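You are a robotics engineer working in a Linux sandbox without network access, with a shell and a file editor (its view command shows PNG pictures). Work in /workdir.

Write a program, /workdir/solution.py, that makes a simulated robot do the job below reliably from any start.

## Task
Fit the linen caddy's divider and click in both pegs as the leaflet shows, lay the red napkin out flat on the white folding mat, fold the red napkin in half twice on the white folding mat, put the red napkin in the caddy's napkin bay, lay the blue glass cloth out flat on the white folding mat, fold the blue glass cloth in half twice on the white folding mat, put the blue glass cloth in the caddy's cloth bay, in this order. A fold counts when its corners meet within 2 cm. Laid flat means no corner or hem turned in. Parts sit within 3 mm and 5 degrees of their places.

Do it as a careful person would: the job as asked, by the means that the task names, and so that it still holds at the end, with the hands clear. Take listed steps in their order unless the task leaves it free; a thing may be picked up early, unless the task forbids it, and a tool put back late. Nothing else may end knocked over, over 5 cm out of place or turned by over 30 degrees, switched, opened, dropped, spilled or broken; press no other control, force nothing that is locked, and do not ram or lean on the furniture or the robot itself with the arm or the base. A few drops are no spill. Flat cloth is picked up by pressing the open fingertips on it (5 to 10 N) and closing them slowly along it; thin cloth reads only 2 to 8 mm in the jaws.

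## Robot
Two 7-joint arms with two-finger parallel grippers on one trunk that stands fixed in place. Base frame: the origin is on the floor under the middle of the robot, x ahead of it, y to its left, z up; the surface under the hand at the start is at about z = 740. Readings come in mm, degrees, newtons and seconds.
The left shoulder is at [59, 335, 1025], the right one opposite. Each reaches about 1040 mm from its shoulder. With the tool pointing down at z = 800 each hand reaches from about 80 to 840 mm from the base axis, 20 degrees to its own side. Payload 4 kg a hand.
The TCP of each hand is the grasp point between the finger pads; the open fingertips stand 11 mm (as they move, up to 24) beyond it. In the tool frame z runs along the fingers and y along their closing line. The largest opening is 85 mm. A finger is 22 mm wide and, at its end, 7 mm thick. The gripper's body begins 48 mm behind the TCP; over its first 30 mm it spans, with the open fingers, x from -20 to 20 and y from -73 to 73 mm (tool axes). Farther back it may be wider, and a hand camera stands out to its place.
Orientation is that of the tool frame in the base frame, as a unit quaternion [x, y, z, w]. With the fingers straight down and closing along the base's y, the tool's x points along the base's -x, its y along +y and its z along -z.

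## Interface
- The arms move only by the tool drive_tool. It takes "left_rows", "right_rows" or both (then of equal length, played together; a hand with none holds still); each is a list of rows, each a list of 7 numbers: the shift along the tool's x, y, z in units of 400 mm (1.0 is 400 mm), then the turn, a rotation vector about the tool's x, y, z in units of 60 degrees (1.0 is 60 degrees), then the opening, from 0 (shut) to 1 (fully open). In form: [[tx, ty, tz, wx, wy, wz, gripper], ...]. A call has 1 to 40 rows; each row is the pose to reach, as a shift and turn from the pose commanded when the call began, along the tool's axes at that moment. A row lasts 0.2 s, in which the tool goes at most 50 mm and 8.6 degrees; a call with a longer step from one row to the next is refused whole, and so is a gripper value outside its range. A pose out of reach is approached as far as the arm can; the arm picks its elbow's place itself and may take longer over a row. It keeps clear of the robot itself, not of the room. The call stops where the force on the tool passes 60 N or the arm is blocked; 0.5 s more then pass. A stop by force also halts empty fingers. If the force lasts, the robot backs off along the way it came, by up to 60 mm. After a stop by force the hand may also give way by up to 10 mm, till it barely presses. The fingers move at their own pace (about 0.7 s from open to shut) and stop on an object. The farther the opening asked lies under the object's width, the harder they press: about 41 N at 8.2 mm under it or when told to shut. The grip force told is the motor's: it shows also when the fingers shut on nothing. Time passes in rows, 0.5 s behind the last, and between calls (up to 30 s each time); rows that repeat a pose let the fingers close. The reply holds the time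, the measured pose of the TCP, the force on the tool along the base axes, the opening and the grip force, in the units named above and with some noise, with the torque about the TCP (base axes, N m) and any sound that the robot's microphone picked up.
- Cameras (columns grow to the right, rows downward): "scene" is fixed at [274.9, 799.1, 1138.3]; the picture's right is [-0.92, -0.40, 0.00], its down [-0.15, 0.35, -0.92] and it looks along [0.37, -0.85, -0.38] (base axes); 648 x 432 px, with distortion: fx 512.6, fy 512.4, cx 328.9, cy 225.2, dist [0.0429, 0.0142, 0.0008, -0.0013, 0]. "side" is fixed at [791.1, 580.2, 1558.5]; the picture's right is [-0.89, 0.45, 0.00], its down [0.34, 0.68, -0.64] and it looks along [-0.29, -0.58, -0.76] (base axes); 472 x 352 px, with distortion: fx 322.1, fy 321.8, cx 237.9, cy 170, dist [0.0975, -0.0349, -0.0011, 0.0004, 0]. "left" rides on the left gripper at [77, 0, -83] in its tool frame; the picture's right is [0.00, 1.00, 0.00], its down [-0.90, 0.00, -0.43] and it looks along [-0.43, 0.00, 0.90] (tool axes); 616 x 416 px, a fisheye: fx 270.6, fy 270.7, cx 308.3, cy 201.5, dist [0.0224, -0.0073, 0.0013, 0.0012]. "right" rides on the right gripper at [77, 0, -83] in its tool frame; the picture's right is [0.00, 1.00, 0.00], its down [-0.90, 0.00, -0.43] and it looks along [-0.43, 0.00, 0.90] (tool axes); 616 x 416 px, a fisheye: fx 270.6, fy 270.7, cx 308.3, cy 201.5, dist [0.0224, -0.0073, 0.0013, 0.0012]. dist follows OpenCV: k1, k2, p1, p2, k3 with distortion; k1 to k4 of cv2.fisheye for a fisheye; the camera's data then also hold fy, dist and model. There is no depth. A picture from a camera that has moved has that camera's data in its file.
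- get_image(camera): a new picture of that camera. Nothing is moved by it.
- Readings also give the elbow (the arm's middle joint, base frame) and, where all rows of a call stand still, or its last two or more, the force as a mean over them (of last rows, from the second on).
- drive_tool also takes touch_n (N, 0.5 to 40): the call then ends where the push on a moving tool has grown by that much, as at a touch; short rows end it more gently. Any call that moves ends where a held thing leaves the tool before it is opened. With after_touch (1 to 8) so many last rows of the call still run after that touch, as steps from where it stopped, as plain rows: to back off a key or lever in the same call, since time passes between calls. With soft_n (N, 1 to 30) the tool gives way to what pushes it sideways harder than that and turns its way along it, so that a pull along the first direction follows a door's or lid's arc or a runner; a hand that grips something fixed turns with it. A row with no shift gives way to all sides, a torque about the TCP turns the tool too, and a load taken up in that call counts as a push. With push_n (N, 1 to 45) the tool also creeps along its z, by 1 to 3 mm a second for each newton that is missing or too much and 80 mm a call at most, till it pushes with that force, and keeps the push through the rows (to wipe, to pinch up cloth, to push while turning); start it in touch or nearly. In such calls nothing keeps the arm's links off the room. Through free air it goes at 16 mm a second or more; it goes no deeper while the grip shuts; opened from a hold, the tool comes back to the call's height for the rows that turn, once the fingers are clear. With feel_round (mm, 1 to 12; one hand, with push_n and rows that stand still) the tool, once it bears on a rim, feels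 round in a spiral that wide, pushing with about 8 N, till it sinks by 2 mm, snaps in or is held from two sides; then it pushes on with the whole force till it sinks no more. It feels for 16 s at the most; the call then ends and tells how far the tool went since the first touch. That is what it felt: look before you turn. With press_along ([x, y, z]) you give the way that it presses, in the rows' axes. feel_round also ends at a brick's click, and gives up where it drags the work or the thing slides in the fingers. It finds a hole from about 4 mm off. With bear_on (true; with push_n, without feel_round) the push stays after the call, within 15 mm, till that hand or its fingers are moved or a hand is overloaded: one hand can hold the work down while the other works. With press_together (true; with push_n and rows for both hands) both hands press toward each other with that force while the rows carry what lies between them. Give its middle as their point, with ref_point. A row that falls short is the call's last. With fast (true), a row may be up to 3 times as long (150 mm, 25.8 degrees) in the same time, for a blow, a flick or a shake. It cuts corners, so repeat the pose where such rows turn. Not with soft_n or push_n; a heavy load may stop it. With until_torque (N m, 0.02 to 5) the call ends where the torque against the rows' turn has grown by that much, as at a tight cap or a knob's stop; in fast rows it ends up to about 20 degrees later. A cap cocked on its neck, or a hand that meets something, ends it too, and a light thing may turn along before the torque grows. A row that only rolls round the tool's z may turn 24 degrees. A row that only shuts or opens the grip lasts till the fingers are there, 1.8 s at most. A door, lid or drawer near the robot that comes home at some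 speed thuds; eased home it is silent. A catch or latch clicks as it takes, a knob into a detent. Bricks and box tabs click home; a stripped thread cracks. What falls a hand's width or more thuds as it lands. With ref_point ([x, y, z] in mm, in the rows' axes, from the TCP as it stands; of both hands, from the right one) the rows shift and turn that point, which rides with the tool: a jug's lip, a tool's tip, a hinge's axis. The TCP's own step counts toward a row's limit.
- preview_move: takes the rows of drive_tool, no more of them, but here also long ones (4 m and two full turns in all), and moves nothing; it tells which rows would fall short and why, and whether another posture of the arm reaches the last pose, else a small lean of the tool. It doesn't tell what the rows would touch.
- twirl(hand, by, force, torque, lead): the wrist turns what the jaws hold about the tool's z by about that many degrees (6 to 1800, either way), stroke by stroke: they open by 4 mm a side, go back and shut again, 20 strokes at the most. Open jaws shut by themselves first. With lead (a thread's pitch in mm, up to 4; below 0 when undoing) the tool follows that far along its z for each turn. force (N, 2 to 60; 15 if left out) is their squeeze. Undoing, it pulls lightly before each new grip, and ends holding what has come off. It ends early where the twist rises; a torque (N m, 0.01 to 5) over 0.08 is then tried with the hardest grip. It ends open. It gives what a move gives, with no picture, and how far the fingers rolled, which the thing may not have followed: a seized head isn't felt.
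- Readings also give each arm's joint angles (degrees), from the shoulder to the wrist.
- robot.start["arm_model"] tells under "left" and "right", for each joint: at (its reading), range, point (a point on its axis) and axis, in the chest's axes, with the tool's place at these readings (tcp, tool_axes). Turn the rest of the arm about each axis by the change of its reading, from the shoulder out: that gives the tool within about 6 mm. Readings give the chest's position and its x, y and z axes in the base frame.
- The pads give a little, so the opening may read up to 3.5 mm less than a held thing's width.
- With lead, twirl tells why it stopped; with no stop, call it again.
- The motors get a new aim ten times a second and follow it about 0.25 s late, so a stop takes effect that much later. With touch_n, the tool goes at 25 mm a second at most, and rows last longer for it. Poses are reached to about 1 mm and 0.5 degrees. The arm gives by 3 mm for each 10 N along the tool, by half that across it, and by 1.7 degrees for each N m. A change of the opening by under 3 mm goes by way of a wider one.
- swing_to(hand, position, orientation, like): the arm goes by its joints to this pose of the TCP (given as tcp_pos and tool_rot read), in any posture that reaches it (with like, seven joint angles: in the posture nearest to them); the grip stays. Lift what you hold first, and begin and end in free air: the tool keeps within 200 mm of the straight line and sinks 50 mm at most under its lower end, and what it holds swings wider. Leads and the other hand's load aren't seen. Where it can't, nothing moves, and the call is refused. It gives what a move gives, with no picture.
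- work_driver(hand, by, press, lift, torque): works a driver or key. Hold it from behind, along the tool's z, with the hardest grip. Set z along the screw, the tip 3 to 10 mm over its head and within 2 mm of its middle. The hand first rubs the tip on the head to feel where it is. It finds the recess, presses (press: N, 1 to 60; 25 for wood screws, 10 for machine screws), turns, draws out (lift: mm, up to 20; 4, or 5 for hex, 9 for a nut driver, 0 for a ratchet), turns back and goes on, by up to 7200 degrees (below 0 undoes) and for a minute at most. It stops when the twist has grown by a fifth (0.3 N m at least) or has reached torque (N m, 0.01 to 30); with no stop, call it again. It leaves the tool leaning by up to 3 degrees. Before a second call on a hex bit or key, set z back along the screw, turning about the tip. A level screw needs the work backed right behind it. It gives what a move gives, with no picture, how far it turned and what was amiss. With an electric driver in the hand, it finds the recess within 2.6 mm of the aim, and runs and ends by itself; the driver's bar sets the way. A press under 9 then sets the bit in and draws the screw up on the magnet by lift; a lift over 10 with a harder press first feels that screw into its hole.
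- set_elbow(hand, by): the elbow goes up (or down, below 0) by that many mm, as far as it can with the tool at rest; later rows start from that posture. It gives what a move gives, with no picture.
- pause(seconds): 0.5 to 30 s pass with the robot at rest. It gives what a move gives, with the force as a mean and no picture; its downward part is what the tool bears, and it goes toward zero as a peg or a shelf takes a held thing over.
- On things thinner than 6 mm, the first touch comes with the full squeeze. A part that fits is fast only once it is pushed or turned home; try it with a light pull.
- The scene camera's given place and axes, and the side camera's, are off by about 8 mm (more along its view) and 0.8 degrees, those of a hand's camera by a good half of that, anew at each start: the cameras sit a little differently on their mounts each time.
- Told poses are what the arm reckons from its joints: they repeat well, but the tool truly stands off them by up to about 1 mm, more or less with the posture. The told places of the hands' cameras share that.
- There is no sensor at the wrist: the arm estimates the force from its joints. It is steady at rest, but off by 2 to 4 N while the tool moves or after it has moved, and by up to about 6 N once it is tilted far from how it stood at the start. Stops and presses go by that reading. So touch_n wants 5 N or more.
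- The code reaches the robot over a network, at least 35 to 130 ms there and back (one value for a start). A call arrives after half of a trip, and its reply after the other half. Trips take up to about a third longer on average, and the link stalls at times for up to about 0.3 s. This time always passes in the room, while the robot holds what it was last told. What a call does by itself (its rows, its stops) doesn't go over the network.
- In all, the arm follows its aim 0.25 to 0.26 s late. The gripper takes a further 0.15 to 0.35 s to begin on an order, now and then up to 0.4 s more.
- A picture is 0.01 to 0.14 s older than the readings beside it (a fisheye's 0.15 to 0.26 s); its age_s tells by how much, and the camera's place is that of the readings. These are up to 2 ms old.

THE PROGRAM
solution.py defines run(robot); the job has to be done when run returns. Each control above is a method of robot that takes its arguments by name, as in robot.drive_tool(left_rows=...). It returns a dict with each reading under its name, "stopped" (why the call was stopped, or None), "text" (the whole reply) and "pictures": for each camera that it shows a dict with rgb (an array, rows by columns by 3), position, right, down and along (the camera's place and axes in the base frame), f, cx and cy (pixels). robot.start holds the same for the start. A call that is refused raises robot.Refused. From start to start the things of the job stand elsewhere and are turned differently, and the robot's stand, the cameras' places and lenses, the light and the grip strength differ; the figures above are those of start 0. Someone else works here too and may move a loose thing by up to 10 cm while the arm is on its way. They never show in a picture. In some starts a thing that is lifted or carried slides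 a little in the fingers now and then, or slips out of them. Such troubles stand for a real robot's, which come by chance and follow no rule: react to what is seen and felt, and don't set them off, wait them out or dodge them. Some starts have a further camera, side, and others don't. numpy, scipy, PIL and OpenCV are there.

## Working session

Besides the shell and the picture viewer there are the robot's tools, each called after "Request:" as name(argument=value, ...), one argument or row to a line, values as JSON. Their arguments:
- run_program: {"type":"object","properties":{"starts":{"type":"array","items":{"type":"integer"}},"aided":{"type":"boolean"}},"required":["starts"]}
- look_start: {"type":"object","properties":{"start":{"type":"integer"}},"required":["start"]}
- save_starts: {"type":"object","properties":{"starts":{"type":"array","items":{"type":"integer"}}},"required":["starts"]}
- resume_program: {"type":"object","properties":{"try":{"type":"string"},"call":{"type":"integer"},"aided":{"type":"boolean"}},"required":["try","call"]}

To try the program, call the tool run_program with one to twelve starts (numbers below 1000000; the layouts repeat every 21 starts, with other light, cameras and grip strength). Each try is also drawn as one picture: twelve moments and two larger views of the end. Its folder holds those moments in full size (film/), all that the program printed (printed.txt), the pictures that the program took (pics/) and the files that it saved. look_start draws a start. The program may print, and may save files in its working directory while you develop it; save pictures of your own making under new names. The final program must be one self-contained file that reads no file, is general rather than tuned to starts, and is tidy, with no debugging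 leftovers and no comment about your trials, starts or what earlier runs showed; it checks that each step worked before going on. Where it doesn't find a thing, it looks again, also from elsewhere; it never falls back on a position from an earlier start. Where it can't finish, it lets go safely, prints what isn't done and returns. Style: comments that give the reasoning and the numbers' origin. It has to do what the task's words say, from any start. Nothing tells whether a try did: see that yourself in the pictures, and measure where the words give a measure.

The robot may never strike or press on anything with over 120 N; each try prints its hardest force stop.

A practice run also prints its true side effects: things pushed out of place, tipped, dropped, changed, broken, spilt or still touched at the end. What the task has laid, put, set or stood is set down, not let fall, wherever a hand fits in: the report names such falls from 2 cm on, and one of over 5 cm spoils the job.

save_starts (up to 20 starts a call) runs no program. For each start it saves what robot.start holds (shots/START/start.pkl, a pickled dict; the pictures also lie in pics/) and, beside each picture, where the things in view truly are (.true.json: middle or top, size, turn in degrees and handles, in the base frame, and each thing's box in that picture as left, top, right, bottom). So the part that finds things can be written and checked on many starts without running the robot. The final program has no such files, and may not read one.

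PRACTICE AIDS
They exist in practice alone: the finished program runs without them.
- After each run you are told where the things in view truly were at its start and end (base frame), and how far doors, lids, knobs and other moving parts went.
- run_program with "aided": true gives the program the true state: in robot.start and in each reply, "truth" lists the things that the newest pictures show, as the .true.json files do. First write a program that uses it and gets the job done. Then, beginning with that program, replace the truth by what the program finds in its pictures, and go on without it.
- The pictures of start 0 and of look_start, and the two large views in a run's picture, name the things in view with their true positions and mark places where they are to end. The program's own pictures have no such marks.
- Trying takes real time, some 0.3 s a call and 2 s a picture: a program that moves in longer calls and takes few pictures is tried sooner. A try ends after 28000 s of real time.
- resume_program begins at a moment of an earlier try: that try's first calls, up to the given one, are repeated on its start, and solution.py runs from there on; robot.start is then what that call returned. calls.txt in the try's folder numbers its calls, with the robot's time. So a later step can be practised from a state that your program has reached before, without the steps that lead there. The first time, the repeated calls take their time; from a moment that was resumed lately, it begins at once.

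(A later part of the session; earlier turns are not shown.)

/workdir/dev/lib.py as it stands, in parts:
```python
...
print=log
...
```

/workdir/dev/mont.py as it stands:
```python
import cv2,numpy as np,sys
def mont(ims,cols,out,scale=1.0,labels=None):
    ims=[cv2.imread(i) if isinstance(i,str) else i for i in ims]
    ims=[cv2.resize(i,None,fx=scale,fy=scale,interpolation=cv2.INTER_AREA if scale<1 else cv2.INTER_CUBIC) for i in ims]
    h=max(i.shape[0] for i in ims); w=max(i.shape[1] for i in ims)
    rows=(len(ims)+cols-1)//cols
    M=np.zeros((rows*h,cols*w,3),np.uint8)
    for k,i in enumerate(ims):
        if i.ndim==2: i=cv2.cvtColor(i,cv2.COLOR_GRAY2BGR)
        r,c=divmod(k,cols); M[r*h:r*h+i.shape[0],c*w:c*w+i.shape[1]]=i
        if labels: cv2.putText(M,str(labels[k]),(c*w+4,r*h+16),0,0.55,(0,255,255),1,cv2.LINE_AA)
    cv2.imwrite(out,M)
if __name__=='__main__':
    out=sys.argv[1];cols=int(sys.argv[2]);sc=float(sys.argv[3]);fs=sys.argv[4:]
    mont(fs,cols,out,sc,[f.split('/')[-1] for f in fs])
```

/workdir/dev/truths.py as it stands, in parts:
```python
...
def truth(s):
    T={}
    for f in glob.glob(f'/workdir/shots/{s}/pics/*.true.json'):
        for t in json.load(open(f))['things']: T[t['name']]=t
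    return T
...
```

```bash
cd /workdir; cat src/50_bench.py src/60_parts.py; cat dev/e22.py; cat dev/last.sh
```

```text
# ---------------------------------------------------------------- the workplace

class Bench:
    """The robot, its cameras and what is known of the table."""

    def __init__(self, robot):
        self.bot = Robot(robot)
        self.eyes = Eyes(self.bot)
        self.mat = None  # the middle of its top
        self.mat_axes = None
        self.caddy = None
        self.pegged = []  # the colours of the pegs that are in
        self.holder = []  # as obstacles
        self.overview = []

    def survey(self):
        """Look over the table from three sides with each hand: it shows the things and calibrates the cameras."""
        bot, eyes = self.bot, self.eyes
        posts = {'left': np.array([480.0, 200, 1010]), 'right': np.array([480.0, -230, 1010])}
        for hand in HANDS:
            # The arms may start wound up; a swing brings each into the elbow-up posture.
            if not bot.swing(hand, posts[hand], tool(0, 15)):
                bot.travel({hand: (posts[hand], tool(0, 15), None)})
        for yaw, lean in ((80, 40), (-80, 40), (0, 15)):
            bot.go({h: [(posts[h], tool(yaw, lean), bot.FULL)] for h in HANDS}, rest=2)
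            for hand in HANDS:
                eyes.album[hand].append(eyes.noted(hand, bot.picture(hand)))
        for hand in HANDS:
            eyes.learn_mount(hand, posts[hand])
        taken = eyes.album['left'][-3:] + eyes.album['right'][-3:]
        mat = find_mat([eyes.corrected(cam) for cam in taken[1:4] + taken[5:]])
        if mat is None:
            raise Setback('the mat is not to be seen')
        self.mat, self.mat_axes = mat[:3], turn(UP, mat[3])
        for hand in HANDS:
            eyes.learn_tint(hand, self.mat)
        self.overview = [eyes.corrected(cam) for cam in taken]
        self.caddy = find_caddy(self.overview, self.mat + [0, 200, 0], 450)
        if self.caddy is None:
            self.search_caddy()

    def alone(self, hand):
        """Park the other hand."""
        other = HANDS[hand == 'left']
        if np.linalg.norm(self.bot.place(other) - self.bot.parked(other)[0]) > 20:
            self.bot.travel({other: self.bot.parked(other)})

    def search_caddy(self):
        self.alone('left')
        for along, aside in ((0, 380), (200, 380), (-120, 380), (0, 200)):
            target = self.mat + [along, aside, 0]
            self.caddy = find_caddy([self.eyes.view('left', target, 330)], target, 350, self.pegged)
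            if self.caddy:
                return
        raise Setback("the caddy's sockets are not to be seen")

    def measure_caddy(self):
        """Look straight down on the sockets. Returns the picture."""
        for _ in range(2):
            target = (self.caddy.socket('red') + self.caddy.socket('blue')) / 2
            cam = self.eyes.view('left', target, 220, yaws=bearing(self.caddy.x) + np.array([90, -90]), learn=True)
            found = find_caddy([cam], target, 250, self.pegged)
            if found:
                self.caddy = found
                return cam
            self.search_caddy()
        raise Setback("the caddy's sockets are not to be seen")

    def obstacles(self):
        return self.caddy.obstacles() + self.holder

    def on_mat(self, x, y, z=MAT_TOP):
        return at(self.mat + self.mat_axes @ [x, y, 0], z)

    def floor(self, point):
        """The height of what a thing at this place lies on."""
        if np.all(np.abs(self.caddy.local(point)[:2]) < [194, 97]):
            return CADDY_FLOOR
        return MAT_TOP if np.all(np.abs((point - self.mat) @ self.mat_axes)[:2] < MAT_HALF) else TABLE


# ---------------------------------------------------------------- divider

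def locate_divider(bench):
    """The divider's pose from close by."""
    eyes = bench.eyes
    rough = find_divider(bench.overview, bench.on_mat(230, 0), 160)
    if rough is None:
        raise Setback('the divider is not to be seen')
    cam = eyes.view('right', rough[:3], 190, yaws=[rough[3] - 90], back=120, learn=True)
    pose = find_divider([cam], rough, 110)
    if pose is None:
        raise Setback('the divider is not where it was')
    return pose


def take_divider(bench, pose):
    """Grip the standing divider by the middle of its arch. Returns its pose in the tool frame."""
    bot, arm, caddy = bench.bot, bench.bot.arm['right'], bench.caddy

    def hand_at(middle, yaw, lean, pitch=0):
        # The fingers reach 20 mm down the plate, whose top is 25 mm above its middle.
        axes = turn(heading(yaw), -pitch) @ tool(yaw, lean)
        return middle + 5 * UP - TIP * axes[:, 2], axes

    def merit(lean, pitch):
        seat = caddy.middle + 25 * UP
        slack = min(arm.slack(*hand_at(middle + rise * UP, yaw, lean, p)) for rise in (0, 55)
                    for middle, yaw, p in ((pose[:3], pose[3], pitch), (seat, bearing(caddy.y), 0)))
        return min(slack, 5) - 0.02 * abs(lean - 15) - 0.6 * pitch

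    # Leaning along the plate is free. Pitching rocks the holder, so it is only for a far-off divider.
    lean, pitch = max(itertools.product(range(0, 46, 5), range(13)), key=lambda option: merit(*option))
    print('divider lean', lean, 'pitch', pitch)  #DEV
    place, axes = hand_at(pose[:3], pose[3], lean, pitch)
    bot.travel({'right': (place + 45 * UP, axes, 30)}, rest=2)
    found, score = fitted(DIVIDER_SHAPE, [bench.eyes.look('right')], 'grey', [pose], (3, 0, 0, 1, 0, 0))
    print('hover', found.round(1), round(score, 2))  #DEV
    if score < 0.25:
        raise Setback('the divider is not where it was')
    bot.go({'right': [(place, axes, 30)] * 2 + [(place, axes, 0)]}, step=25, rest=3)
    if not 2 < bot.opening('right') < 7:
        raise Setback('the fingers missed the divider')
    bot.move('right', place + 30 * UP, step=12)
    upright = hand_at(pose[:3], pose[3], lean)
    return upright[1].T @ (pose[:3] - upright[0]), upright[1].T @ pose_axes(pose)


def insert_divider(bench, hand, offset, turned):
    """Lower the held divider into the slot; `offset` and `turned` are its pose in the tool frame."""
    bot = bench.bot

    def hand_at(height):
        caddy = bench.caddy
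        axes = np.array([caddy.y, -caddy.x, UP]).T @ turned.T
        return caddy.middle + (25 + height) * UP - axes @ offset, axes

    # The rim is 36 mm over the floor; 18 mm more clear it even if the plate has turned in the fingers.
    place, axes = hand_at(54)
    bot.go({hand: [(at(bot.place(hand), place[2]), None, None), (place, axes, None)]}, step=35, rest=2)
    seen = find_caddy([bench.eyes.look(hand, learn=bench.caddy.middle)], bench.caddy.middle, 300)
    if seen:
        # This hand's own view is the better one across the slot, the view from above along it.
        shift = bench.caddy.local(seen.middle)
        print('slot shift', shift.round(1))  #DEV
        if abs(shift[1]) < 6:
            seen.middle -= 0.7 * shift[1] * seen.y
        bench.caddy = seen
    bot.move(hand, *hand_at(42), step=20, rest=1)
    seat = hand_at(0)[0]
    for _ in range(3):
        bot.move(hand, at(bot.place(hand), seat[2] - 4), step=5, touch_n=10)
        print('divider down to', (bot.place(hand) - seat).round(1))  #DEV
        if bot.place(hand)[2] < seat[2] + 4:
            break
        bot.push(hand, 12, feel_round=4)
        print('divider felt to', (bot.place(hand) - seat).round(1), bot.state['stopped'])  #DEV
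        if bot.place(hand)[2] < seat[2] + 4:
            break
    bot.move(hand, opening=25, rest=1)
    bot.move(hand, bot.place(hand) + 50 * UP)


def fit_divider(bench):
    bench.alone('left')
    bench.measure_caddy()
    bench.alone('right')
    pose = locate_divider(bench)
    along, behind = heading(pose[3]), heading(pose[3] - 90)
    bench.holder = [(pose[:3] - 17 * behind - 75 * along, pose[:3] - 17 * behind + 75 * along, 35, HOLDER_TOP),
                    (pose[:3] - 78 * along, pose[:3] + 78 * along, 12, HOLDER_TOP + 14)]
    insert_divider(bench, 'right', *take_divider(bench, pose))


# ---------------------------------------------------------------- pegs

PEG_SEAT = CADDY_RIM + 17.5  # height of the middle of a seated peg's cap


def peg_grip(bench, pose, socket, obstacles):
    """The hand, its pose on the peg's cap, and its axes at the socket with the peg upright."""
    axis = pose_axes(pose)[:, 2]
    cap, floor = pose[:3] + 11.5 * axis, bench.floor(pose[:3])
    # The fingers close across the peg's axis, so a turn about the closing line stands it up.
    ways = [(yaw, 0) for yaw in range(0, 360, 15)] if pose[4] == 0 else [
        (bearing(-axis), pose[4]), (bearing(axis), -pose[4])]
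    options = []
    for hand, arm in bench.bot.arm.items():
        def merit(place, yaw, lean):
            aside = abs(wrap(yaw - bearing(arm.outward(place))))
            slack = min(arm.slack(place + rise * UP, tool(yaw, lean)) for rise in (0, 55))
            return min(slack, 20) - 0.03 * aside - 0.05 * abs(lean - 15) - 0.3 * max(0, -lean - 30, lean - 40)

        ends = {}
        for (yaw, tilt), lean in itertools.product(ways, range(-45, 56, 5)):
            axes, last = tool(yaw, lean), lean - tilt
            if not -45 <= last <= 55:
                continue
            # The cap sits 10 mm up the pads, unless that would put a finger's corner into the table.
            tips = cap + 10.5 * axes[:, 2]
            place = at(tips, max(tips[2], floor + 2 + 11 * abs(axes[2, 0]))) - TIP * axes[:, 2]
            if last not in ends:
                ends[last] = max((merit(at(socket, PEG_SEAT) - 13 * tool(y, last)[:, 2], y, last), y) for y in range(0, 360, 20))
            score = merit(place, yaw, lean) + ends[last][0]
            options.append((score, hand, place, axes, tool(ends[last][1], last)))
    options.sort(key=lambda option: -option[0])
    return max(options[:150], key=lambda o: o[0] + 3 * min(clearance(o[2], o[3], 38, obstacles), 6))[1:]


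def locate_peg(bench, colour):
    """The peg's pose from close by, and the hand that looked."""
    centre = bench.on_mat(100, 50)
    pose = find_peg(bench.overview, colour, centre, 450, bench.caddy)
    searches = [('right', 200, -100), ('left', 250, 120), ('right', -50, -100), ('left', 30, 330)]
    while True:
        if pose is not None:
            hand = peg_grip(bench, pose, bench.caddy.socket(colour), [])[0]
            bench.alone(hand)
            way = bearing(bench.bot.arm[hand].outward(pose[:3]))
            pictures = [bench.eyes.view(hand, pose[:3], 190, yaws=way + side * np.array([35, 20, 50, 80]), back=70) for side in (1, -1)]
            pose = find_peg(pictures, colour, pose, 130, bench.caddy)
            if pose is not None:
                return pose
        if not searches:
            raise Setback('the %s peg is not to be seen' % colour)
        hand, x, y = searches.pop(0)
        bench.alone(hand)
        pose = find_peg([bench.eyes.view(hand, bench.on_mat(x, y), 300)], colour, bench.on_mat(x, y), 300, bench.caddy)


def press_peg(bench, hand, cap):
    """Press a peg home and square with the shut fingertips. Returns the height of its top."""
    bot = bench.bot
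    place, axes = bot.arm[hand].easy(at(cap, PEG_SEAT + 2.5), yaw_and_lean(bot.axes(hand))[0], TIP)
    # Of leaning fingertips only the lower edge touches.
    edge = TIP * axes[:, 2] - np.clip(axes[2, 0] / 0.1, -1, 1) * 11 * axes[:, 0]
    place = at(cap, PEG_SEAT + 2.5) - edge
    bot.go({hand: [(bot.place(hand) + 35 * UP, None, None), (place + 25 * UP, axes, 0), (place + 12 * UP, axes, 0)]}, rest=2)
    bot.move(hand, place - 8 * UP, step=4, touch_n=18)
    height = (bot.place(hand) + edge)[2]
    bot.move(hand, place + 30 * UP)
    return height


def fit_peg_home(bench, colour):
    bot = bench.bot
    bench.alone('left')
    bench.measure_caddy()
    pose = locate_peg(bench, colour)
    print('PEG', colour, pose.round(1))  #DEV
    socket = bench.caddy.socket(colour)
    hand, place, axes, last = peg_grip(bench, pose, socket, bench.obstacles())
    print(hand, 'pick', yaw_and_lean(axes), 'end', yaw_and_lean(last))  #DEV
    bench.alone(hand)
    offset = axes.T @ (pose[:3] + 11.5 * pose_axes(pose)[:, 2] - place)
    bot.travel({hand: (place + 45 * UP, axes, 38)})
    bot.go({hand: [(place, axes, 38)] * 2 + [(place, axes, 0)]}, step=25, rest=3)
    if not 16 < bot.opening(hand) < 25:
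        raise Setback('the fingers missed the %s peg' % colour)
    seat = at(socket, PEG_SEAT) - last @ offset
    # 45 mm over its seat the stem clears the divider and the other peg.
    bot.go({hand: [(at(place, seat[2] + 45), None, None), (seat + 45 * UP, last, None), (seat + 12 * UP, last, None)]},
           step=35, rest=2)
    probe(bench, colour, 'above')  #DEV
    reply = bot.push(hand, 20, feel_round=5)
    print('peg', (bot.place(hand) - seat).round(1), reply.get('heard'), reply['stopped'])  #DEV
    cap = bot.place(hand) + bot.axes(hand) @ offset
    bot.move(hand, opening=38, rest=1)
    probe(bench, colour, 'released')  #DEV
    print('pressed', press_peg(bench, hand, cap), bot.state.get('heard'))  #DEV
    probe(bench, colour, 'pressed')  #DEV
    bench.pegged.append(colour)
def run(robot):
    t0=time.time(); bench=Bench(robot); bench.survey()
    for f,a in ((fit_divider,()),(fit_peg_home,('blue',)),(fit_peg_home,('red',))):
        try: f(bench,*a)
        except Setback as e: print('SETBACK',e)
        if not a: probe(bench,'divider')
    print(time.time()-t0,bench.bot.state['time_s'])
#!/bin/bash
# last.sh [cols] [scale] : log and montage of the newest run
cd /workdir; d=$(ls -dt runs/*/ | head -1); echo $d; cat $d/log.txt; wc -l < $d/calls.txt
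python3 dev/mont.py view/a.png ${1:-3} ${2:-0.85} $(ls $d/pics/*.png | grep -v /000_)
```

```bash
cd /workdir; cat dev/prim2.py dev/prim3.py dev/e15.py dev/e18.py
```

```text
def ez(b,h,tip,yaw,g=None,liked=0): return (*b.arm[h].easy(np.array(tip,float),yaw,22,liked),g)
def yawof(b,h): return yaw_and_lean(b.axes(h))[0]
def pick_yaw(b,h,p,close,spread=0):
    ys=[wrap(close+s+d) for s in (90,-90) for d in np.linspace(-spread,spread,5)]
    out=bearing(b.arm[h].outward(p))
    def sc(y):
        l=lean_for(b,h,at(p,766),y); return min(b.arm[h].slack(at(p,766),tool(y,l)),15)-abs(l)*0.2-abs(wrap(y-out))*0.03-abs(wrap(y-90-close,180))*0.1
    return max(ys,key=sc)
def stretch(b,c,z,yaws,g0,gmax):
    def at_gap(g): return {h:[ez(b,h,at(c+[0,s*g/2,0],z),yaws[h])] for h,s in (('left',1),('right',-1))}
    b.go(at_gap(g0),rest=2); T(b,b.N,'lifted')
    g=g0; f0=b.force('right')[1]-b.force('left')[1]
    while g<gmax:
        g+=12; b.go(at_gap(g),rest=0); f=(b.force('right')[1]-b.force('left')[1]-f0)/2
        if f>3: break
    t=tips(b); print('gap',g,'f %.1f'%f,np.linalg.norm(t['left']-t['right']).round()); T(b,b.N,'stretched')
    return g-max(0,f)*1.2
def lay2(b,c,g,yaws,way,x0,x1,hang):
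    def leg(x,z): return {h:ez(b,h,np.array([x,c[1]+s*g/2,z]),yaws[h]) for h,s in (('left',1),('right',-1))}
    b.go(both(leg(x0,742+hang+15),leg(x0+way*70,742+hang-35),leg(x1-way*45,800),leg(x1,756)),step=35); T(b,b.N,'laid')
def release(b,hs):
    b.go({h:[(None,None,30)]*2+[(b.place(h)+UP*50,None,30)] for h in hs})
def look(b,m,tag):
    b.go({'left':[(np.array([430,330,1030.]),tool(0,15),85)],'right':[(at(m+[-40,-40,0],1010),tool(0,12),85)]},rest=1); c=b.picture('right'); T(b,b.N,'LOOK'+tag); return c
def pinch2(b,h,p,yaw,w,n,pre=3,push=7,z=742,end=0,lean=None,jig=0.3):
    l=lean_for(b,h,at(p,z+24),yaw) if lean is None else lean; R=tool(yaw,l); q=at(p,z)-tipoff(R,l)
    b.go({h:[(q+UP*40,R,w),(q+UP*9,R,w)]})
    b.move(h,q-UP*10,R,step=4,touch_n=6); z0=b.place(h)[2]; t0=b.state['time_s']
    p0,R0=b.place(h),b.axes(h)
    b.drive({h:[(p0+[jig*(i%2),0,0],R0,g) for i,g in enumerate([w]*pre+list(np.linspace(w,end,n+1))[1:]+[end])]},push_n=push)
    return 'z %.1f->%.1f dt %.1f F %.1f o %.1f gf %.0f'%(z0,b.place(h)[2],b.state['time_s']-t0,b.force(h)[2],b.opening(h),b.state[h+'_grasp_force'])
def pair_pick(b,pl,ul,pr,ur,w=34,n=10,ins=15):
    y={}; P={'left':pl+heading(ul)*ins,'right':pr+heading(ur)*ins}; fin={}
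    for h,u,o in (('left',ul,'right'),('right',ur,'left')):
        y[h]=pick_yaw(b,h,P[h],u); to=bearing(P[o]-P[h]); s=-90 if h=='left' else 90
        fin[h]=s if abs(wrap(y[h]-to))<90 else -s
        z=742 if abs(P[h][1]-M18[1])<175 and abs(P[h][0]-M18[0])<172 else 740
        print(h,y[h],fin[h],pinch2(b,h,P[h],y[h],w,n,0,z=z))
    return fin
def press_close(b,P,w,n=10,push=7,z=742,shift=None):
    """P: hand->(point,yaw). both hands at once"""
    Q={}
    for h,(p,yaw) in P.items():
        l=lean_for(b,h,at(p,z+24),yaw); R=tool(yaw,l); Q[h]=(at(p,z)-tipoff(R,l),R); print(h,'lean',l)
    b.go({h:[(q+UP*50,R,w),(q+UP*14,R,w),(q+UP*4,R,w)] for h,(q,R) in Q.items()},rest=1)
    t0=b.state['time_s']
    sh=shift or {h:np.zeros(3) for h in P}
    gs=[w]*3+list(np.linspace(w,0,n+1))[1:]+[0]
    b.drive({h:[(b.place(h)+[0.3*(i%2),0,0]+sh[h]*(w-g)/2,b.axes(h),g) for i,g in enumerate(gs)] for h in P},push_n=push)
    for h in P: show(b,h,'pinch dt %.1f'%(b.state['time_s']-t0))
def arc(b,A,B,yaws,H,z0=742,zend=752,n=8):
    legs=[]
    for s in np.linspace(0,1,n+1)[1:]:
        z=z0+H*np.sin(np.pi*s)**0.8+(zend-z0)*s if s<1 else zend
        legs.append({h:ez(b,h,at(A[h]+(B[h]-A[h])*s,z),yaws[h][0]+(yaws[h][1]-yaws[h][0])*s) for h in A})
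    return {h:[l[h] for l in legs] for h in A}
def hem_pinch(b,P,w=44,out=8,tilt=6,n=11,push=7,z=742,keep=1.0):
    """P: hand->(edge point, inward unit, yaw). outer finger `out` outside the edge"""
    Q={}
    for h,(p,u,yaw) in P.items():
        c=at(p,z)+u*(w/2-out); l=lean_for(b,h,at(c,z+24),yaw); R=turn(np.cross(u,UP),tilt)@tool(yaw,l); Q[h]=(c-tipoff(R,l),R)
    b.go({h:[(q+UP*50,R,w),(q+UP*14,R,w),(q+UP*5,R,w)] for h,(q,R) in Q.items()},rest=1)
    t0=b.state['time_s']
    gs=[w]*3+list(np.linspace(w,0,n+1))[1:]+[0]
    b.drive({h:[(b.place(h)+[0.3*(i%2),0,0]+keep*P[h][1]*(w-g)/2,b.axes(h),g) for i,g in enumerate(gs)] for h in P},push_n=push)
    for h in P: show(b,h,'pinch dt %.1f'%(b.state['time_s']-t0))
def hem_pinch2(b,P,w=44,out=8,tilt=6,n=11,push=7,z=742,keep=1.0):
    """P: hand->(edge point, inward unit, yaw, lean)"""
    Q={}
    for h,(p,u,yaw,l) in P.items():
        c=at(p,z)+u*(w/2-out); R=turn(np.cross(u,UP),tilt)@tool(yaw,l); Q[h]=(c-tipoff(R,l),R); print(h,'slack',b.arm[h].slack(*Q[h]))
    b.go({h:[(q+UP*70,R,w),(q+UP*14,R,w),(q+UP*5,R,w)] for h,(q,R) in Q.items()},rest=1)
    t0=b.state['time_s']
    gs=[w]*3+list(np.linspace(w,0,n+1))[1:]+[0]
    b.drive({h:[(b.place(h)+[0.3*(i%2),0,0]+keep*P[h][1]*(w-g)/2,b.axes(h),g) for i,g in enumerate(gs)] for h in P},push_n=push)
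    for h in P: show(b,h,'pinch dt %.1f'%(b.state['time_s']-t0))
def arc2(b,B,H,zend,n=8):
    A=tips(b); legs=[]
    for s in np.linspace(0,1,n+1)[1:]:
        z=742+H*np.sin(np.pi*s)**0.8+(zend-742)*s if s<1 else zend
        legs.append({h:(at(A[h]+(B[h]-A[h])*s,z)-22*b.axes(h)[:,2],None,None) for h in B})
    return {h:[l[h] for l in legs] for h in B}
def carry_over(b,B,H,zend,pitch,n=8,wipe=32,g=20,zw=None):
    A=tips(b); legs=[]; U={h:unit(at(B[h]-A[h],0)) for h in B}; R0={h:b.axes(h) for h in B}
    for s in np.linspace(0,1,n+1)[1:]:
        z=742+H*np.sin(np.pi*s)**0.8+(zend-742)*s if s<1 else zend
        leg={}
        for h in B:
            R=turn(np.cross(UP,U[h]),pitch[h]*s)@R0[h]; leg[h]=(at(A[h]+(B[h]-A[h])*s,z)-22*R[:,2],R,None)
        legs.append(leg)
    b.go({h:[l[h] for l in legs] for h in B},step=25,rest=1); T(b,b.N,'over')
    for h in B: show(b,h)
    b.picture('left')
    P={h:b.place(h) for h in B}; R={h:b.axes(h) for h in B}
    b.drive({h:[(P[h]+U[h]*k*g/8,R[h],g) for k in (0,1,2,3,4,4)] for h in B}); T(b,b.N,'open')
    b.go({h:[(P[h]+U[h]*(g/2+wipe),None,None),(P[h]+U[h]*(g/2+wipe)+UP*50,None,None)] for h in B},step=12); T(b,b.N,'wiped')
    for h in B: show(b,h)
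def fold2(b,m,S=28,w=44,out=8,d=36,lean=14,far_to_near=True,pitch=15,tilt=6):
    N=b.N; t=truth(b,N); q=np.array(t['corners'],float); q[:,2]=742; c=q.mean(0)
    g=lambda sx,sy: max(q,key=lambda p:(p-c)@[sx,sy,0])
    s=1 if far_to_near else -1
    al,ar,bl,br=g(s,1),g(s,-1),g(-s,1),g(-s,-1); u=unit(bl+br-al-ar); e=unit(al-ar); e2=unit(bl-br); a=bearing(-s*u)
    b.go({'left':[(at(al+[0,60,0],900),tool(a+90,-lean),None)],'right':[(at(ar-[0,60,0],900),tool(a-90,-lean),None)]})
    hem_pinch2(b,{'left':(al-S*e,u,a+90,-lean),'right':(ar+S*e,u,a-90,-lean)},w=w,out=out,tilt=tilt); T(b,N); b.picture('scene')
    carry_over(b,{'left':bl-S*e2-d*u,'right':br+S*e2-d*u},110,758,{h:pitch+tilt for h in HANDS})
def run(robot):
    t0=time.time()
    b=resumed(robot); b.N=N='blue glass cloth'; m=M18
    cs=corners(b,N); T(b,N)
    ex=unit(at(cs[0]+cs[1]-cs[2]-cs[3],0)); ey=np.cross(UP,ex); a=bearing(ex); S=45
    b.move('right',[620,-200,950])
    hem_pinch2(b,{'right':(cs[1]-S*ex,ey,a,0),'left':(cs[2]+S*ex,ey,a,10)},w=38,out=6,tilt=3); T(b,N); cs=corners(b,N)
    carry_over(b,{'right':cs[0]-S*ex-35*ey,'left':cs[3]+S*ex-35*ey},95,751,{h:18 for h in HANDS})
    b.move('left',b.place('left')+[0,100,100]); look(b,m+[-20,90,0],'a'); b.picture('scene')
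    b.go({'right':[(np.array([520,-150,1000.]),tool(-90,-14),None)]})
    fold2(b,m); b.move('left',b.place('left')+[0,100,100]); look(b,m+[-80,90,0],'a'); b.picture('scene')
    t=truth(b,N); print(t); print(time.time()-t0)
def run(robot):
    t0=time.time()
    b=resumed(robot); b.N=N='blue glass cloth'; m=M18
    u=heading(-5); e=np.cross(UP,u); bay=np.array([636,253,744.]); a=-5; L=14
    pl=np.array([338,100,742.]); pr=np.array([325,14,742.])
    b.go({'left':[(at(pl+[0,60,0],900),tool(a+90,-L),None)],'right':[(at(pr-[0,60,0],900),tool(a-90,-L),None)]})
    hem_pinch2(b,{'left':(pl,u,a+90,-L),'right':(pr,u,a-90,-L)},w=48,out=8,tilt=6); T(b,N); b.picture('left')
    P=tips(b); gap=np.linalg.norm(P['left']-P['right']); c0=(P['left']+P['right'])/2; print(gap)
    def leg(c,z,pitch=0,lr=L,a=0):
        out={}
        for h,s,l in (('left',1,L),('right',-1,lr)):
            R=turn([0,1,0],-pitch)@tool(a+s*90,-l); out[h]=(at(c+s*heading(a+90)*gap/2,z)-22*R[:,2],R,None)
        return out
    b.go(both(leg(c0+u*20,792,a=a),leg(c0+u*40,850),leg(c0+u*40,930)),step=25,rest=2); T(b,N,'hang'); b.picture('scene')
    way=np.array([-1.,0,0])
    b.go(both(leg(bay-way*45,930,15,25)),step=30,rest=2); T(b,N,'above'); b.picture('scene')
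    b.go(both(leg(bay-way*50,744+120,15,25),leg(bay,744+88,15,25),leg(bay+way*32,744+40,15,25),leg(bay+way*36,744+16,15,25)),step=15,rest=1); T(b,N,'down'); show(b,'left'); show(b,'right'); b.picture('scene'); b.picture('left')
    P={h:b.place(h) for h in HANDS}; g=22
    b.drive({h:[(P[h]+way*k*g/8,b.axes(h),g) for k in (0,1,2,3,4,4)] for h in HANDS}); T(b,N,'open')
    b.go({h:[(P[h]+way*30+UP*2,None,None),(P[h]+way*30+UP*70,None,None)] for h in HANDS},step=12)
    b.go({'left':[(at(bay+[-40,0,0],950),tool(0,12),85)],'right':[(np.array([450,-100,950.]),None,None)]},rest=1); T(b,N,'end'); b.picture('left'); b.picture('scene'); print(truth(b,N)); print(time.time()-t0)
```

View /workdir/start0/pics/000_scene.png

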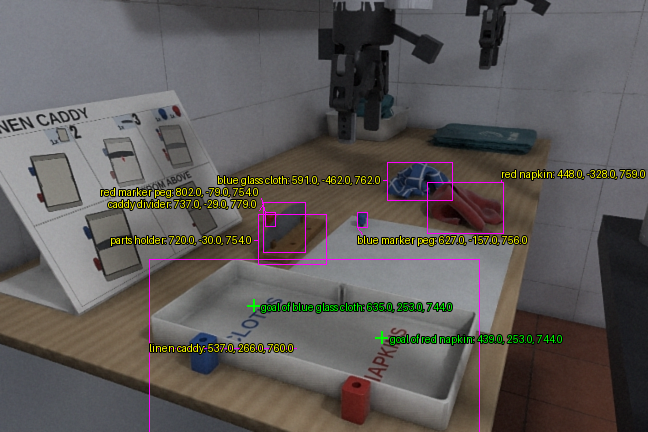

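View /workdir/start0/pics/000_side.png

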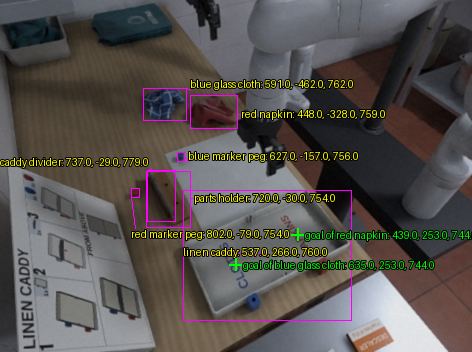

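```bash
cd /workdir; cat dev/prim.py; cat dev/e8.py dev/e9.py dev/e10.py dev/e11.py | head -150; ls runs; cat shots/0/pics/*scene*.true.json | head -c 3500; nproc; free -g
```

```text
def lean_for(b,h,p,yaw,leans=(0,10,-10,20,-20,30,-30,40,-40,50,-50),need=15):
    best=max(leans,key=lambda l:min(b.arm[h].slack(p,tool(yaw,l)),need)-abs(l)*0.01)
    return best
def tipoff(R,lean): return 23*R[:,2]-np.clip(lean/8,-1,1)*8*R[:,0]
def pinch(b,items,z=742,w=40,push=7,n=3):
    """items: hand->(point,yaw)"""
    P={}
    for h,(p,yaw) in items.items():
        l=lean_for(b,h,at(p,z+24),yaw); R=tool(yaw,l); P[h]=(at(p,z)-tipoff(R,l),R)
    b.go({h:[(p+UP*60,R,w),(p+UP*9,R,w)] for h,(p,R) in P.items()})
    for h,(p,R) in P.items():
        b.move(h,p-UP*10,R,step=4,touch_n=6); show(b,h,'touch')
        p0,R0=b.place(h),b.axes(h)
        b.drive({h:[(p0+[0.3*(i%2),0,0],R0,g) for i,g in enumerate(list(np.linspace(w,0,n+1))[1:]+[0])]},push_n=push); show(b,h,'pinched')
def home(b):
    for h,s in (('left',1),('right',-1)): b.swing(h,np.array([480,s*260,1030.]),tool(0,25))
def corners(b,N): return np.array(truth(b,N)['own_corners'])
M18=np.array([498.,-35,742])
def resumed(robot):
    robot.start.setdefault('arm_model',pickle.load(open('/workdir/shots/18/start.pkl','rb'))['arm_model'])
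    b=Robot(robot)
    for h in HANDS:
        if b.opening(h)<15: b.asked[h]=0
    return b
def pair(c,gap,z,Rl,Rr): return {'left':(at(c+[0,gap/2,0],z),Rl,None),'right':(at(c-[0,gap/2,0],z),Rr,None)}
def both(*legs): return {h:[l[h] for l in legs] for h in HANDS}
def tips(b): return {h:b.place(h)+22*b.axes(h)[:,2] for h in HANDS}
def cmask(c,kind,m,res=1.5,z=743):
    x0,x1,y0,y1=m[0]-200,m[0]+260,m[1]-560,m[1]+200
    o=cv2.GaussianBlur(ortho(c,x0,x1,y0,y1,z,res),(0,0),0.8).astype(float)+4
    r,g,bl=o[...,0],o[...,1],o[...,2]
    k=(r>1.55*g)&(g<1.25*bl) if kind=='red' else (bl>1.35*r)
    k=cv2.morphologyEx(k.astype(np.uint8),cv2.MORPH_CLOSE,cv2.getStructuringElement(2,(9,9)))
    lab,n=ndimage.label(k); k=ndimage.binary_fill_holes(lab==1+np.argmax(np.bincount(lab.ravel())[1:]))
    i,j=np.nonzero(k); return np.c_[x1-i*res,y1-j*res]
def exposed(pts,c,res=1.5):
    out=[]
    for p in c:
        d=np.linalg.norm(pts-p[:2],axis=1); near=pts[d<40]
        f=len(near)*res*res/(np.pi*1600); u=unit(near.mean(0)-p[:2]) if len(near) else np.array([1.,0])
        out.append((f,bearing(u)))
    return out
def best_yaw(b,h,p,yaws):
    return max(yaws,key=lambda y:min(b.arm[h].slack(at(p,766),tool(y,lean_for(b,h,at(p,766),y))),15)-abs(wrap(y))*0.01)
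def run(robot):
    t0=time.time()
    b=resumed(robot); b.N=N='blue glass cloth'; m=M18
    b.swing('left',np.array([430,330,1030.]),tool(0,15))
    A=np.array([546,-193,742.]); pA=A+heading(90)*15; pP=np.array([487,125,742.])
    y={'left':pick_yaw(b,'left',pP,0),'right':pick_yaw(b,'right',pA,90)}; print(y)
    print(pinch2(b,'left',pP,y['left'],34,8,0)); print(pinch2(b,'right',pA,y['right'],34,10,0),corners(b,N)[2]-b.place('right'))
    c=m+[150,-30,0]
    b.go({h:[(b.place(h)+UP*100,None,None)] for h in HANDS})
    g=stretch(b,c,1020,y,300,420); b.picture('scene')
    lay2(b,c,g,y,-1,m[0]+170,m[0]-140,260); release(b,HANDS); look(b,m,'a'); print(time.time()-t0)
def run(robot):
    t0=time.time()
    b=resumed(robot); b.N=N='blue glass cloth'; m=M18; h='right'
    for w,ins,n,pre,push,rel in ((30,13,2,4,7,0),(30,13,8,0,7,0),(30,26,2,4,7,0),(20,18,2,4,7,0),(24,25,2,4,7,90),(30,26,2,0,7,0),(20,8,2,4,7,0),(14,14,2,4,7,0)):
        c0=corners(b,N)[2]; p=c0+heading(90)*ins
        s=pinch2(b,h,p,rel,w,n,pre,push); c1=corners(b,N)[2]-b.place(h); q=b.place(h)
        b.move(h,q+UP*35); c2=corners(b,N)[2]-b.place(h); o=b.opening(h); b.picture(h)
        b.move(h,q+UP*5+at(np.array([546,-193])-c0[:2],0)+[0,-8,0]); b.go({h:[(None,None,30)]*2+[(b.place(h)+UP*35,None,30)]}); 
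        print((w,ins,n,pre,push,rel),s,'corner-tcp',c1,'lifted',c2,'o',o,'after',corners(b,N)[2])
    print(time.time()-t0)
def run(robot):
    t0=time.time()
    b=resumed(robot); b.N=N='blue glass cloth'; m=M18
    cs=corners(b,N); b.move('right',[400,-280,950])
    y=pair_pick(b,cs[3],172,cs[2],62); T(b,N)
    c=m+[150,0,0]
    b.go({h:[(b.place(h)+UP*150+[0,0,0],None,None)] for h in HANDS})
    g=stretch(b,c,1050,y,215,300); b.picture('scene')
    lay2(b,c,g,y,-1,m[0]+175,m[0]-135,275); b.picture('left'); release(b,HANDS); look(b,m+[-20,40,0],'a'); print(time.time()-t0)
def run(robot):
    t0=time.time()
    b=resumed(robot); b.N=N='blue glass cloth'; m=M18
    cs=corners(b,N); T(b,N)
    ex=unit(at(cs[0]+cs[1]-cs[2]-cs[3],0)); ey=np.cross(UP,ex); a=bearing(ex)
    P={'left':(cs[0]-14*ex-14*ey,a+90),'right':(cs[1]-14*ex+14*ey,a-90)}
    b.move('right',[450,-250,950])
    press_close(b,P,34); T(b,N); b.picture('left')
    A={h:P[h][0] for h in P}; B={'left':cs[3]+(14+14)*ex-14*ey,'right':cs[2]+(14+14)*ex+14*ey}
    b.go(arc(b,A,B,{h:(P[h][1],)*2 for h in P},110),step=25,rest=1); T(b,N,'over'); show(b,'left'); show(b,'right'); b.picture('left'); b.picture('scene')
    release(b,HANDS); T(b,N,'released'); look(b,m+[-60,40,0],'a'); b.picture('scene'); print(time.time()-t0)
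003_start0
004_start0
005_start18
005_start2
006_start0
006_start18
006_start2
007_start18
008_start18
009_start18
010_start18
010_start2
011_start2
012_start2
013_start2
014_start2
015_start2
016_start2
017_start2
018_start2
019_start2
020_start2
021_start2
022_start2
023_start0
024_start1
024_start11
024_start14
024_start15
024_start16
024_start5
025_start0
025_start11
026_start0
026_start10
026_start12
026_start3
026_start4
026_start6
026_start7
026_start8
027_start12
027_start15
027_start32
028_start0
028_start12
028_start15
028_start32
{"time_s": 0.0, "things": [{"name": "caddy divider", "centre": [737.0, -29.0, 779.0], "size": [188.0, 4.0, 50.0], "yaw": -86.0, "tilt": 0, "foot_top_z": [754.0, 804.0], "box": [263, 202, 305, 252]}, {"name": "red marker peg", "centre": [802.0, -79.0, 754.0], "size": [22.0, 22.0, 28.0], "yaw": -17.0, "tilt": 0, "foot_top_z": [740.0, 768.0], "box": [265, 212, 275, 226]}, {"name": "blue marker peg", "centre": [627.0, -157.0, 756.0], "size": [22.0, 22.0, 28.0], "yaw": 151.0, "tilt": 0, "foot_top_z": [742.0, 770.0], "box": [357, 212, 367, 227]}, {"name": "red napkin", "centre": [448.0, -328.0, 759.0], "corners": [[380.0, -400.0, 758.0], [487.0, -404.0, 741.0], [522.0, -301.0, 759.0], [391.0, -232.0, 744.0]], "top_z": 813.0, "own_corners": [[470.0, -340.0, 741.0], [373.0, -248.0, 741.0], [367.0, -292.0, 741.0], [442.0, -376.0, 741.0]], "lies_open": 0.25, "box": [427, 182, 503, 233]}, {"name": "white folding mat", "top": [498.0, -35.0, 742.0], "size": [350.0, 344.0], "yaw": 90.0}, {"name": "caddy's napkin bay", "top": [439.0, 253.0, 744.0], "size": [184.0, 184.0], "yaw": 90.0}, {"name": "blue glass cloth", "centre": [591.0, -462.0, 762.0], "corners": [[499.0, -493.0, 751.0], [572.0, -537.0, 745.0], [658.0, -461.0, 741.0], [593.0, -367.0, 750.0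]], "top_z": 821.0, "own_corners": [[521.0, -461.0, 743.0], [561.0, -524.0, 741.0], [643.0, -514.0, 741.0], [577.0, -440.0, 741.0]], "lies_open": 0.23, "box": [387, 162, 452, 200]}, {"name": "caddy's cloth bay", "top": [635.0, 253.0, 744.0], "size": [184.0, 184.0], "yaw": 90.0}, {"name": "linen caddy", "centre": [537.0, 266.0, 760.0], "size": [392.0, 223.0, 40.0], "yaw": 0.0, "tilt": 0, "foot_top_z": [740.0, 780.0], "box": [149, 259, 479, 433]}, {"name": "parts holder", "centre": [720.0, -30.0, 754.0], "size": [200.0, 60.0, 28.0], "yaw": -86.0, "tilt": 0, "foot_top_z": [740.0, 768.0], "box": [258, 214, 326, 264]}]}2
               total        used        free      shared  buff/cache   available
Mem:               3           0           3           0           0           3
Swap:              0           0           0
```

```bash
cd /workdir; cat dev/truths.py; python3 - <<'E'
import sys; sys.path.insert(0,'dev')
from truths import truth
for s in range(21):
    t=truth(s)
    g=lambda n,k:(t[n][k][:2] if n in t else None)
    print(s,'mat',g('white folding mat','top'),t['white folding mat']['yaw'],'caddy',g('linen caddy','centre'),t['linen caddy']['yaw'],'holder',g('parts holder','centre'),'red',g('red napkin','centre'),'blue',g('blue glass cloth','centre'), 'pegs', g('red marker peg','centre'), g('blue marker peg','centre'))
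E
ls runs/014_start2 runs/014_start2/pics runs/019_start2/pics runs/012_start2/pics runs/013_start2/pics runs/011_start2/pics
```

```text
import json,glob,pickle
def truth(s):
    T={}
    for f in glob.glob(f'/workdir/shots/{s}/pics/*.true.json'):
        for t in json.load(open(f))['things']: T[t['name']]=t
    return T
if __name__=='__main__':
  for s in range(40):
    T=truth(s); d=pickle.load(open(f'/workdir/shots/{s}/start.pkl','rb'))
    print('==',s,d['left_tcp_pos'],d['right_tcp_pos'],d['pictures']['scene']['position'],d['pictures']['side']['position'], d['chest position'])
    if s>24: continue
    for n,t in sorted(T.items()):
        print('   ',n,t.get('centre',t.get('top')),t.get('size',''),t.get('yaw',''),t.get('tilt',''),t.get('lies_open',''),t.get('top_z',''))
0 mat [498.0, -35.0] 90.0 caddy [537.0, 266.0] 0.0 holder [720.0, -30.0] red [448.0, -328.0] blue [591.0, -462.0] pegs [802.0, -79.0] [627.0, -157.0]
1 mat [398.0, -135.0] 90.0 caddy [437.0, 166.0] 0.0 holder [608.0, -135.0] red [348.0, -428.0] blue [491.0, -562.0] pegs [500.0, -258.0] [430.0, -168.0]
runs/011_start2/pics:
013_right.json
013_right.png
036_scene.json
036_scene.png
041_right.json
041_right.png

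runs/012_start2/pics:
014_right.json
014_right.png
020_right.json
020_right.png
029_right.json
029_right.png
037_right.json
037_right.png
046_right.json
046_right.png
055_right.json
055_right.png
063_right.json
063_right.png
072_right.json
072_right.png
080_right.json
080_right.png

runs/013_start2/pics:
014_right.json
014_right.png
034_scene.json
034_scene.png
039_right.json
039_right.png

runs/014_start2:
calls.txt
film
film.png
log.txt
pics
printed.txt
solution.py

runs/014_start2/pics:
041_right.json
041_right.png
059_scene.json
059_scene.png
061_left.json
061_left.png
065_right.json
065_right.png

runs/019_start2/pics:
068_right.json
068_right.png
074_left.json
074_left.png
080_right.json
080_right.png
081_scene.json
081_scene.png
087_scene.json
087_scene.png
089_left.json
089_left.png
096_right.json
096_right.png
097_scene.json
097_scene.pngTraceback (most recent call last):
  File "<stdin>", line 6, in <module>
KeyError: 'linen caddy'
```

```bash
cd /workdir; python3 - <<'E'
import sys; sys.path.insert(0,'dev')
from truths import truth
for s in range(21):
    t=truth(s); t.update(truth(s+21) if s+21<40 else {})
    g=lambda n,k:([int(v) for v in t[n][k][:2]] if n in t else None)
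    print(s,'mat',g('white folding mat','top'),'caddy',g('linen caddy','centre'),'holder',g('parts holder','centre'),'red',g('red napkin','centre'),'blue',g('blue glass cloth','centre'), 'pegs', g('red marker peg','centre'), g('blue marker peg','centre'))
E
python3 dev/mont.py view/a.png 3 0.85 runs/011_start2/pics/013_right.png runs/011_start2/pics/041_right.png runs/013_start2/pics/039_right.png runs/014_start2/pics/065_right.png runs/019_start2/pics/080_right.png runs/019_start2/pics/096_right.png; ls runs/0{06,07,08,09,10}*/pics | head -80
```

```text
0 mat [498, -35] caddy [537, 266] holder [720, -30] red [448, -328] blue [591, -462] pegs [802, -79] [627, -157]
1 mat [398, -135] caddy [437, 166] holder [608, -135] red [348, -428] blue [491, -562] pegs [500, -258] [430, -168]
2 mat [497, -35] caddy [537, 265] holder None red [448, -328] blue [591, -462] pegs [790, 111] [710, 88]
3 mat [448, -35] caddy [487, 266] holder [668, -74] red [398, -328] blue [541, -462] pegs [747, -62] [669, 115]
4 mat [497, -135] caddy [537, 165] holder None red [448, -428] blue [591, -562] pegs [611, -268] [779, 4]
5 mat [547, -185] caddy [587, 115] holder [754, -146] red [498, -478] blue [641, -612] pegs [860, -223] [665, -257]
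6 mat [498, -35] caddy [537, 266] holder [703, -19] red [448, -328] blue [591, -462] pegs [789, 12] [796, -65]
7 mat [447, -35] caddy [487, 265] holder [658, -35] red [398, -328] blue [541, -462] pegs [725, -60] [642, -238]
8 mat [498, -85] caddy [537, 216] holder [701, -97] red [448, -378] blue [591, -512] pegs [721, -231] [798, -93]
9 mat [448, -35] caddy [487, 266] holder [652, -20] red [398, -328] blue [541, -462] pegs [487, -42] [737, -140]
10 mat [598, -85] caddy [637, 216] holder [803, -143] red [548, -378] blue [691, -511] pegs [867, -1] [627, -163]
11 mat [598, -35] caddy [637, 266] holder None red [548, -328] blue [691, -461] pegs [662, -164] [897, 54]
12 mat [398, -135] caddy [437, 166] holder [608, -135] red [348, -428] blue [491, -562] pegs [664, -152] [619, -276]
13 mat [447, -135] caddy [487, 165] holder [670, -113] red [398, -428] blue [541, -562] pegs [701, -278] [740, -220]
14 mat [548, -35] caddy [587, 266] holder [767, 17] red [498, -328] blue [641, -462] pegs [648, -79] [809, -179]
15 mat [448, -35] caddy [487, 266] holder [658, -35] red [398, -328] blue [541, -462] pegs [609, -55] [685, -233]
16 mat [447, 15] caddy [487, 316] holder [657, 15] red [398, -278] blue [541, -412] pegs [752, -23] [514, -17]
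17 mat [548, -135] caddy [587, 166] holder [760, -136] red [498, -428] blue [641, -562] pegs [601, -160] [607, -221]
18 mat [498, -35] caddy [537, 266] holder [708, -35] red [448, -328] blue [591, -462] pegs [755, -163] [746, 119]
19 mat [448, -85] caddy [487, 216] holder [658, -85] red [398, -378] blue [541, -512] pegs [739, 128] [525, -118]
20 mat [498, -135] caddy None holder None red [448, -428] blue [591, -562] pegs [772, -58] [729, -262]
runs/006_start0/pics:
000_left.json
000_left.png
000_right.json
000_right.png
000_scene.json
000_scene.png
000_side.json
000_side.png
003_left.json
003_left.png
006_right.json
006_right.png

runs/006_start18/pics:
000_left.json
000_left.png
000_right.json
000_right.png
000_scene.json
000_scene.png
000_side.json
000_side.png
003_left.json
003_left.png
006_right.json
006_right.png

runs/006_start2/pics:
000_left.json
000_left.png
000_right.json
000_right.png
000_scene.json
000_scene.png
000_side.json
000_side.png
003_left.json
003_left.png
006_right.json
006_right.png

runs/007_start18/pics:
000_left.json
000_left.png
000_right.json
000_right.png
000_scene.json
000_scene.png
000_side.json
000_side.png
005_right.json
005_right.png
010_right.json
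010_right.png
012_right.json
012_right.png
015_right.json
015_right.png
017_left.json
017_left.png

runs/008_start18/pics:
000_left.json
000_left.png
000_right.json
000_right.png
000_scene.json
000_scene.png
000_side.json
000_side.png
009_right.json
009_right.png
011_right.json
011_right.png
014_right.json
014_right.png
016_left.json
016_left.png
```

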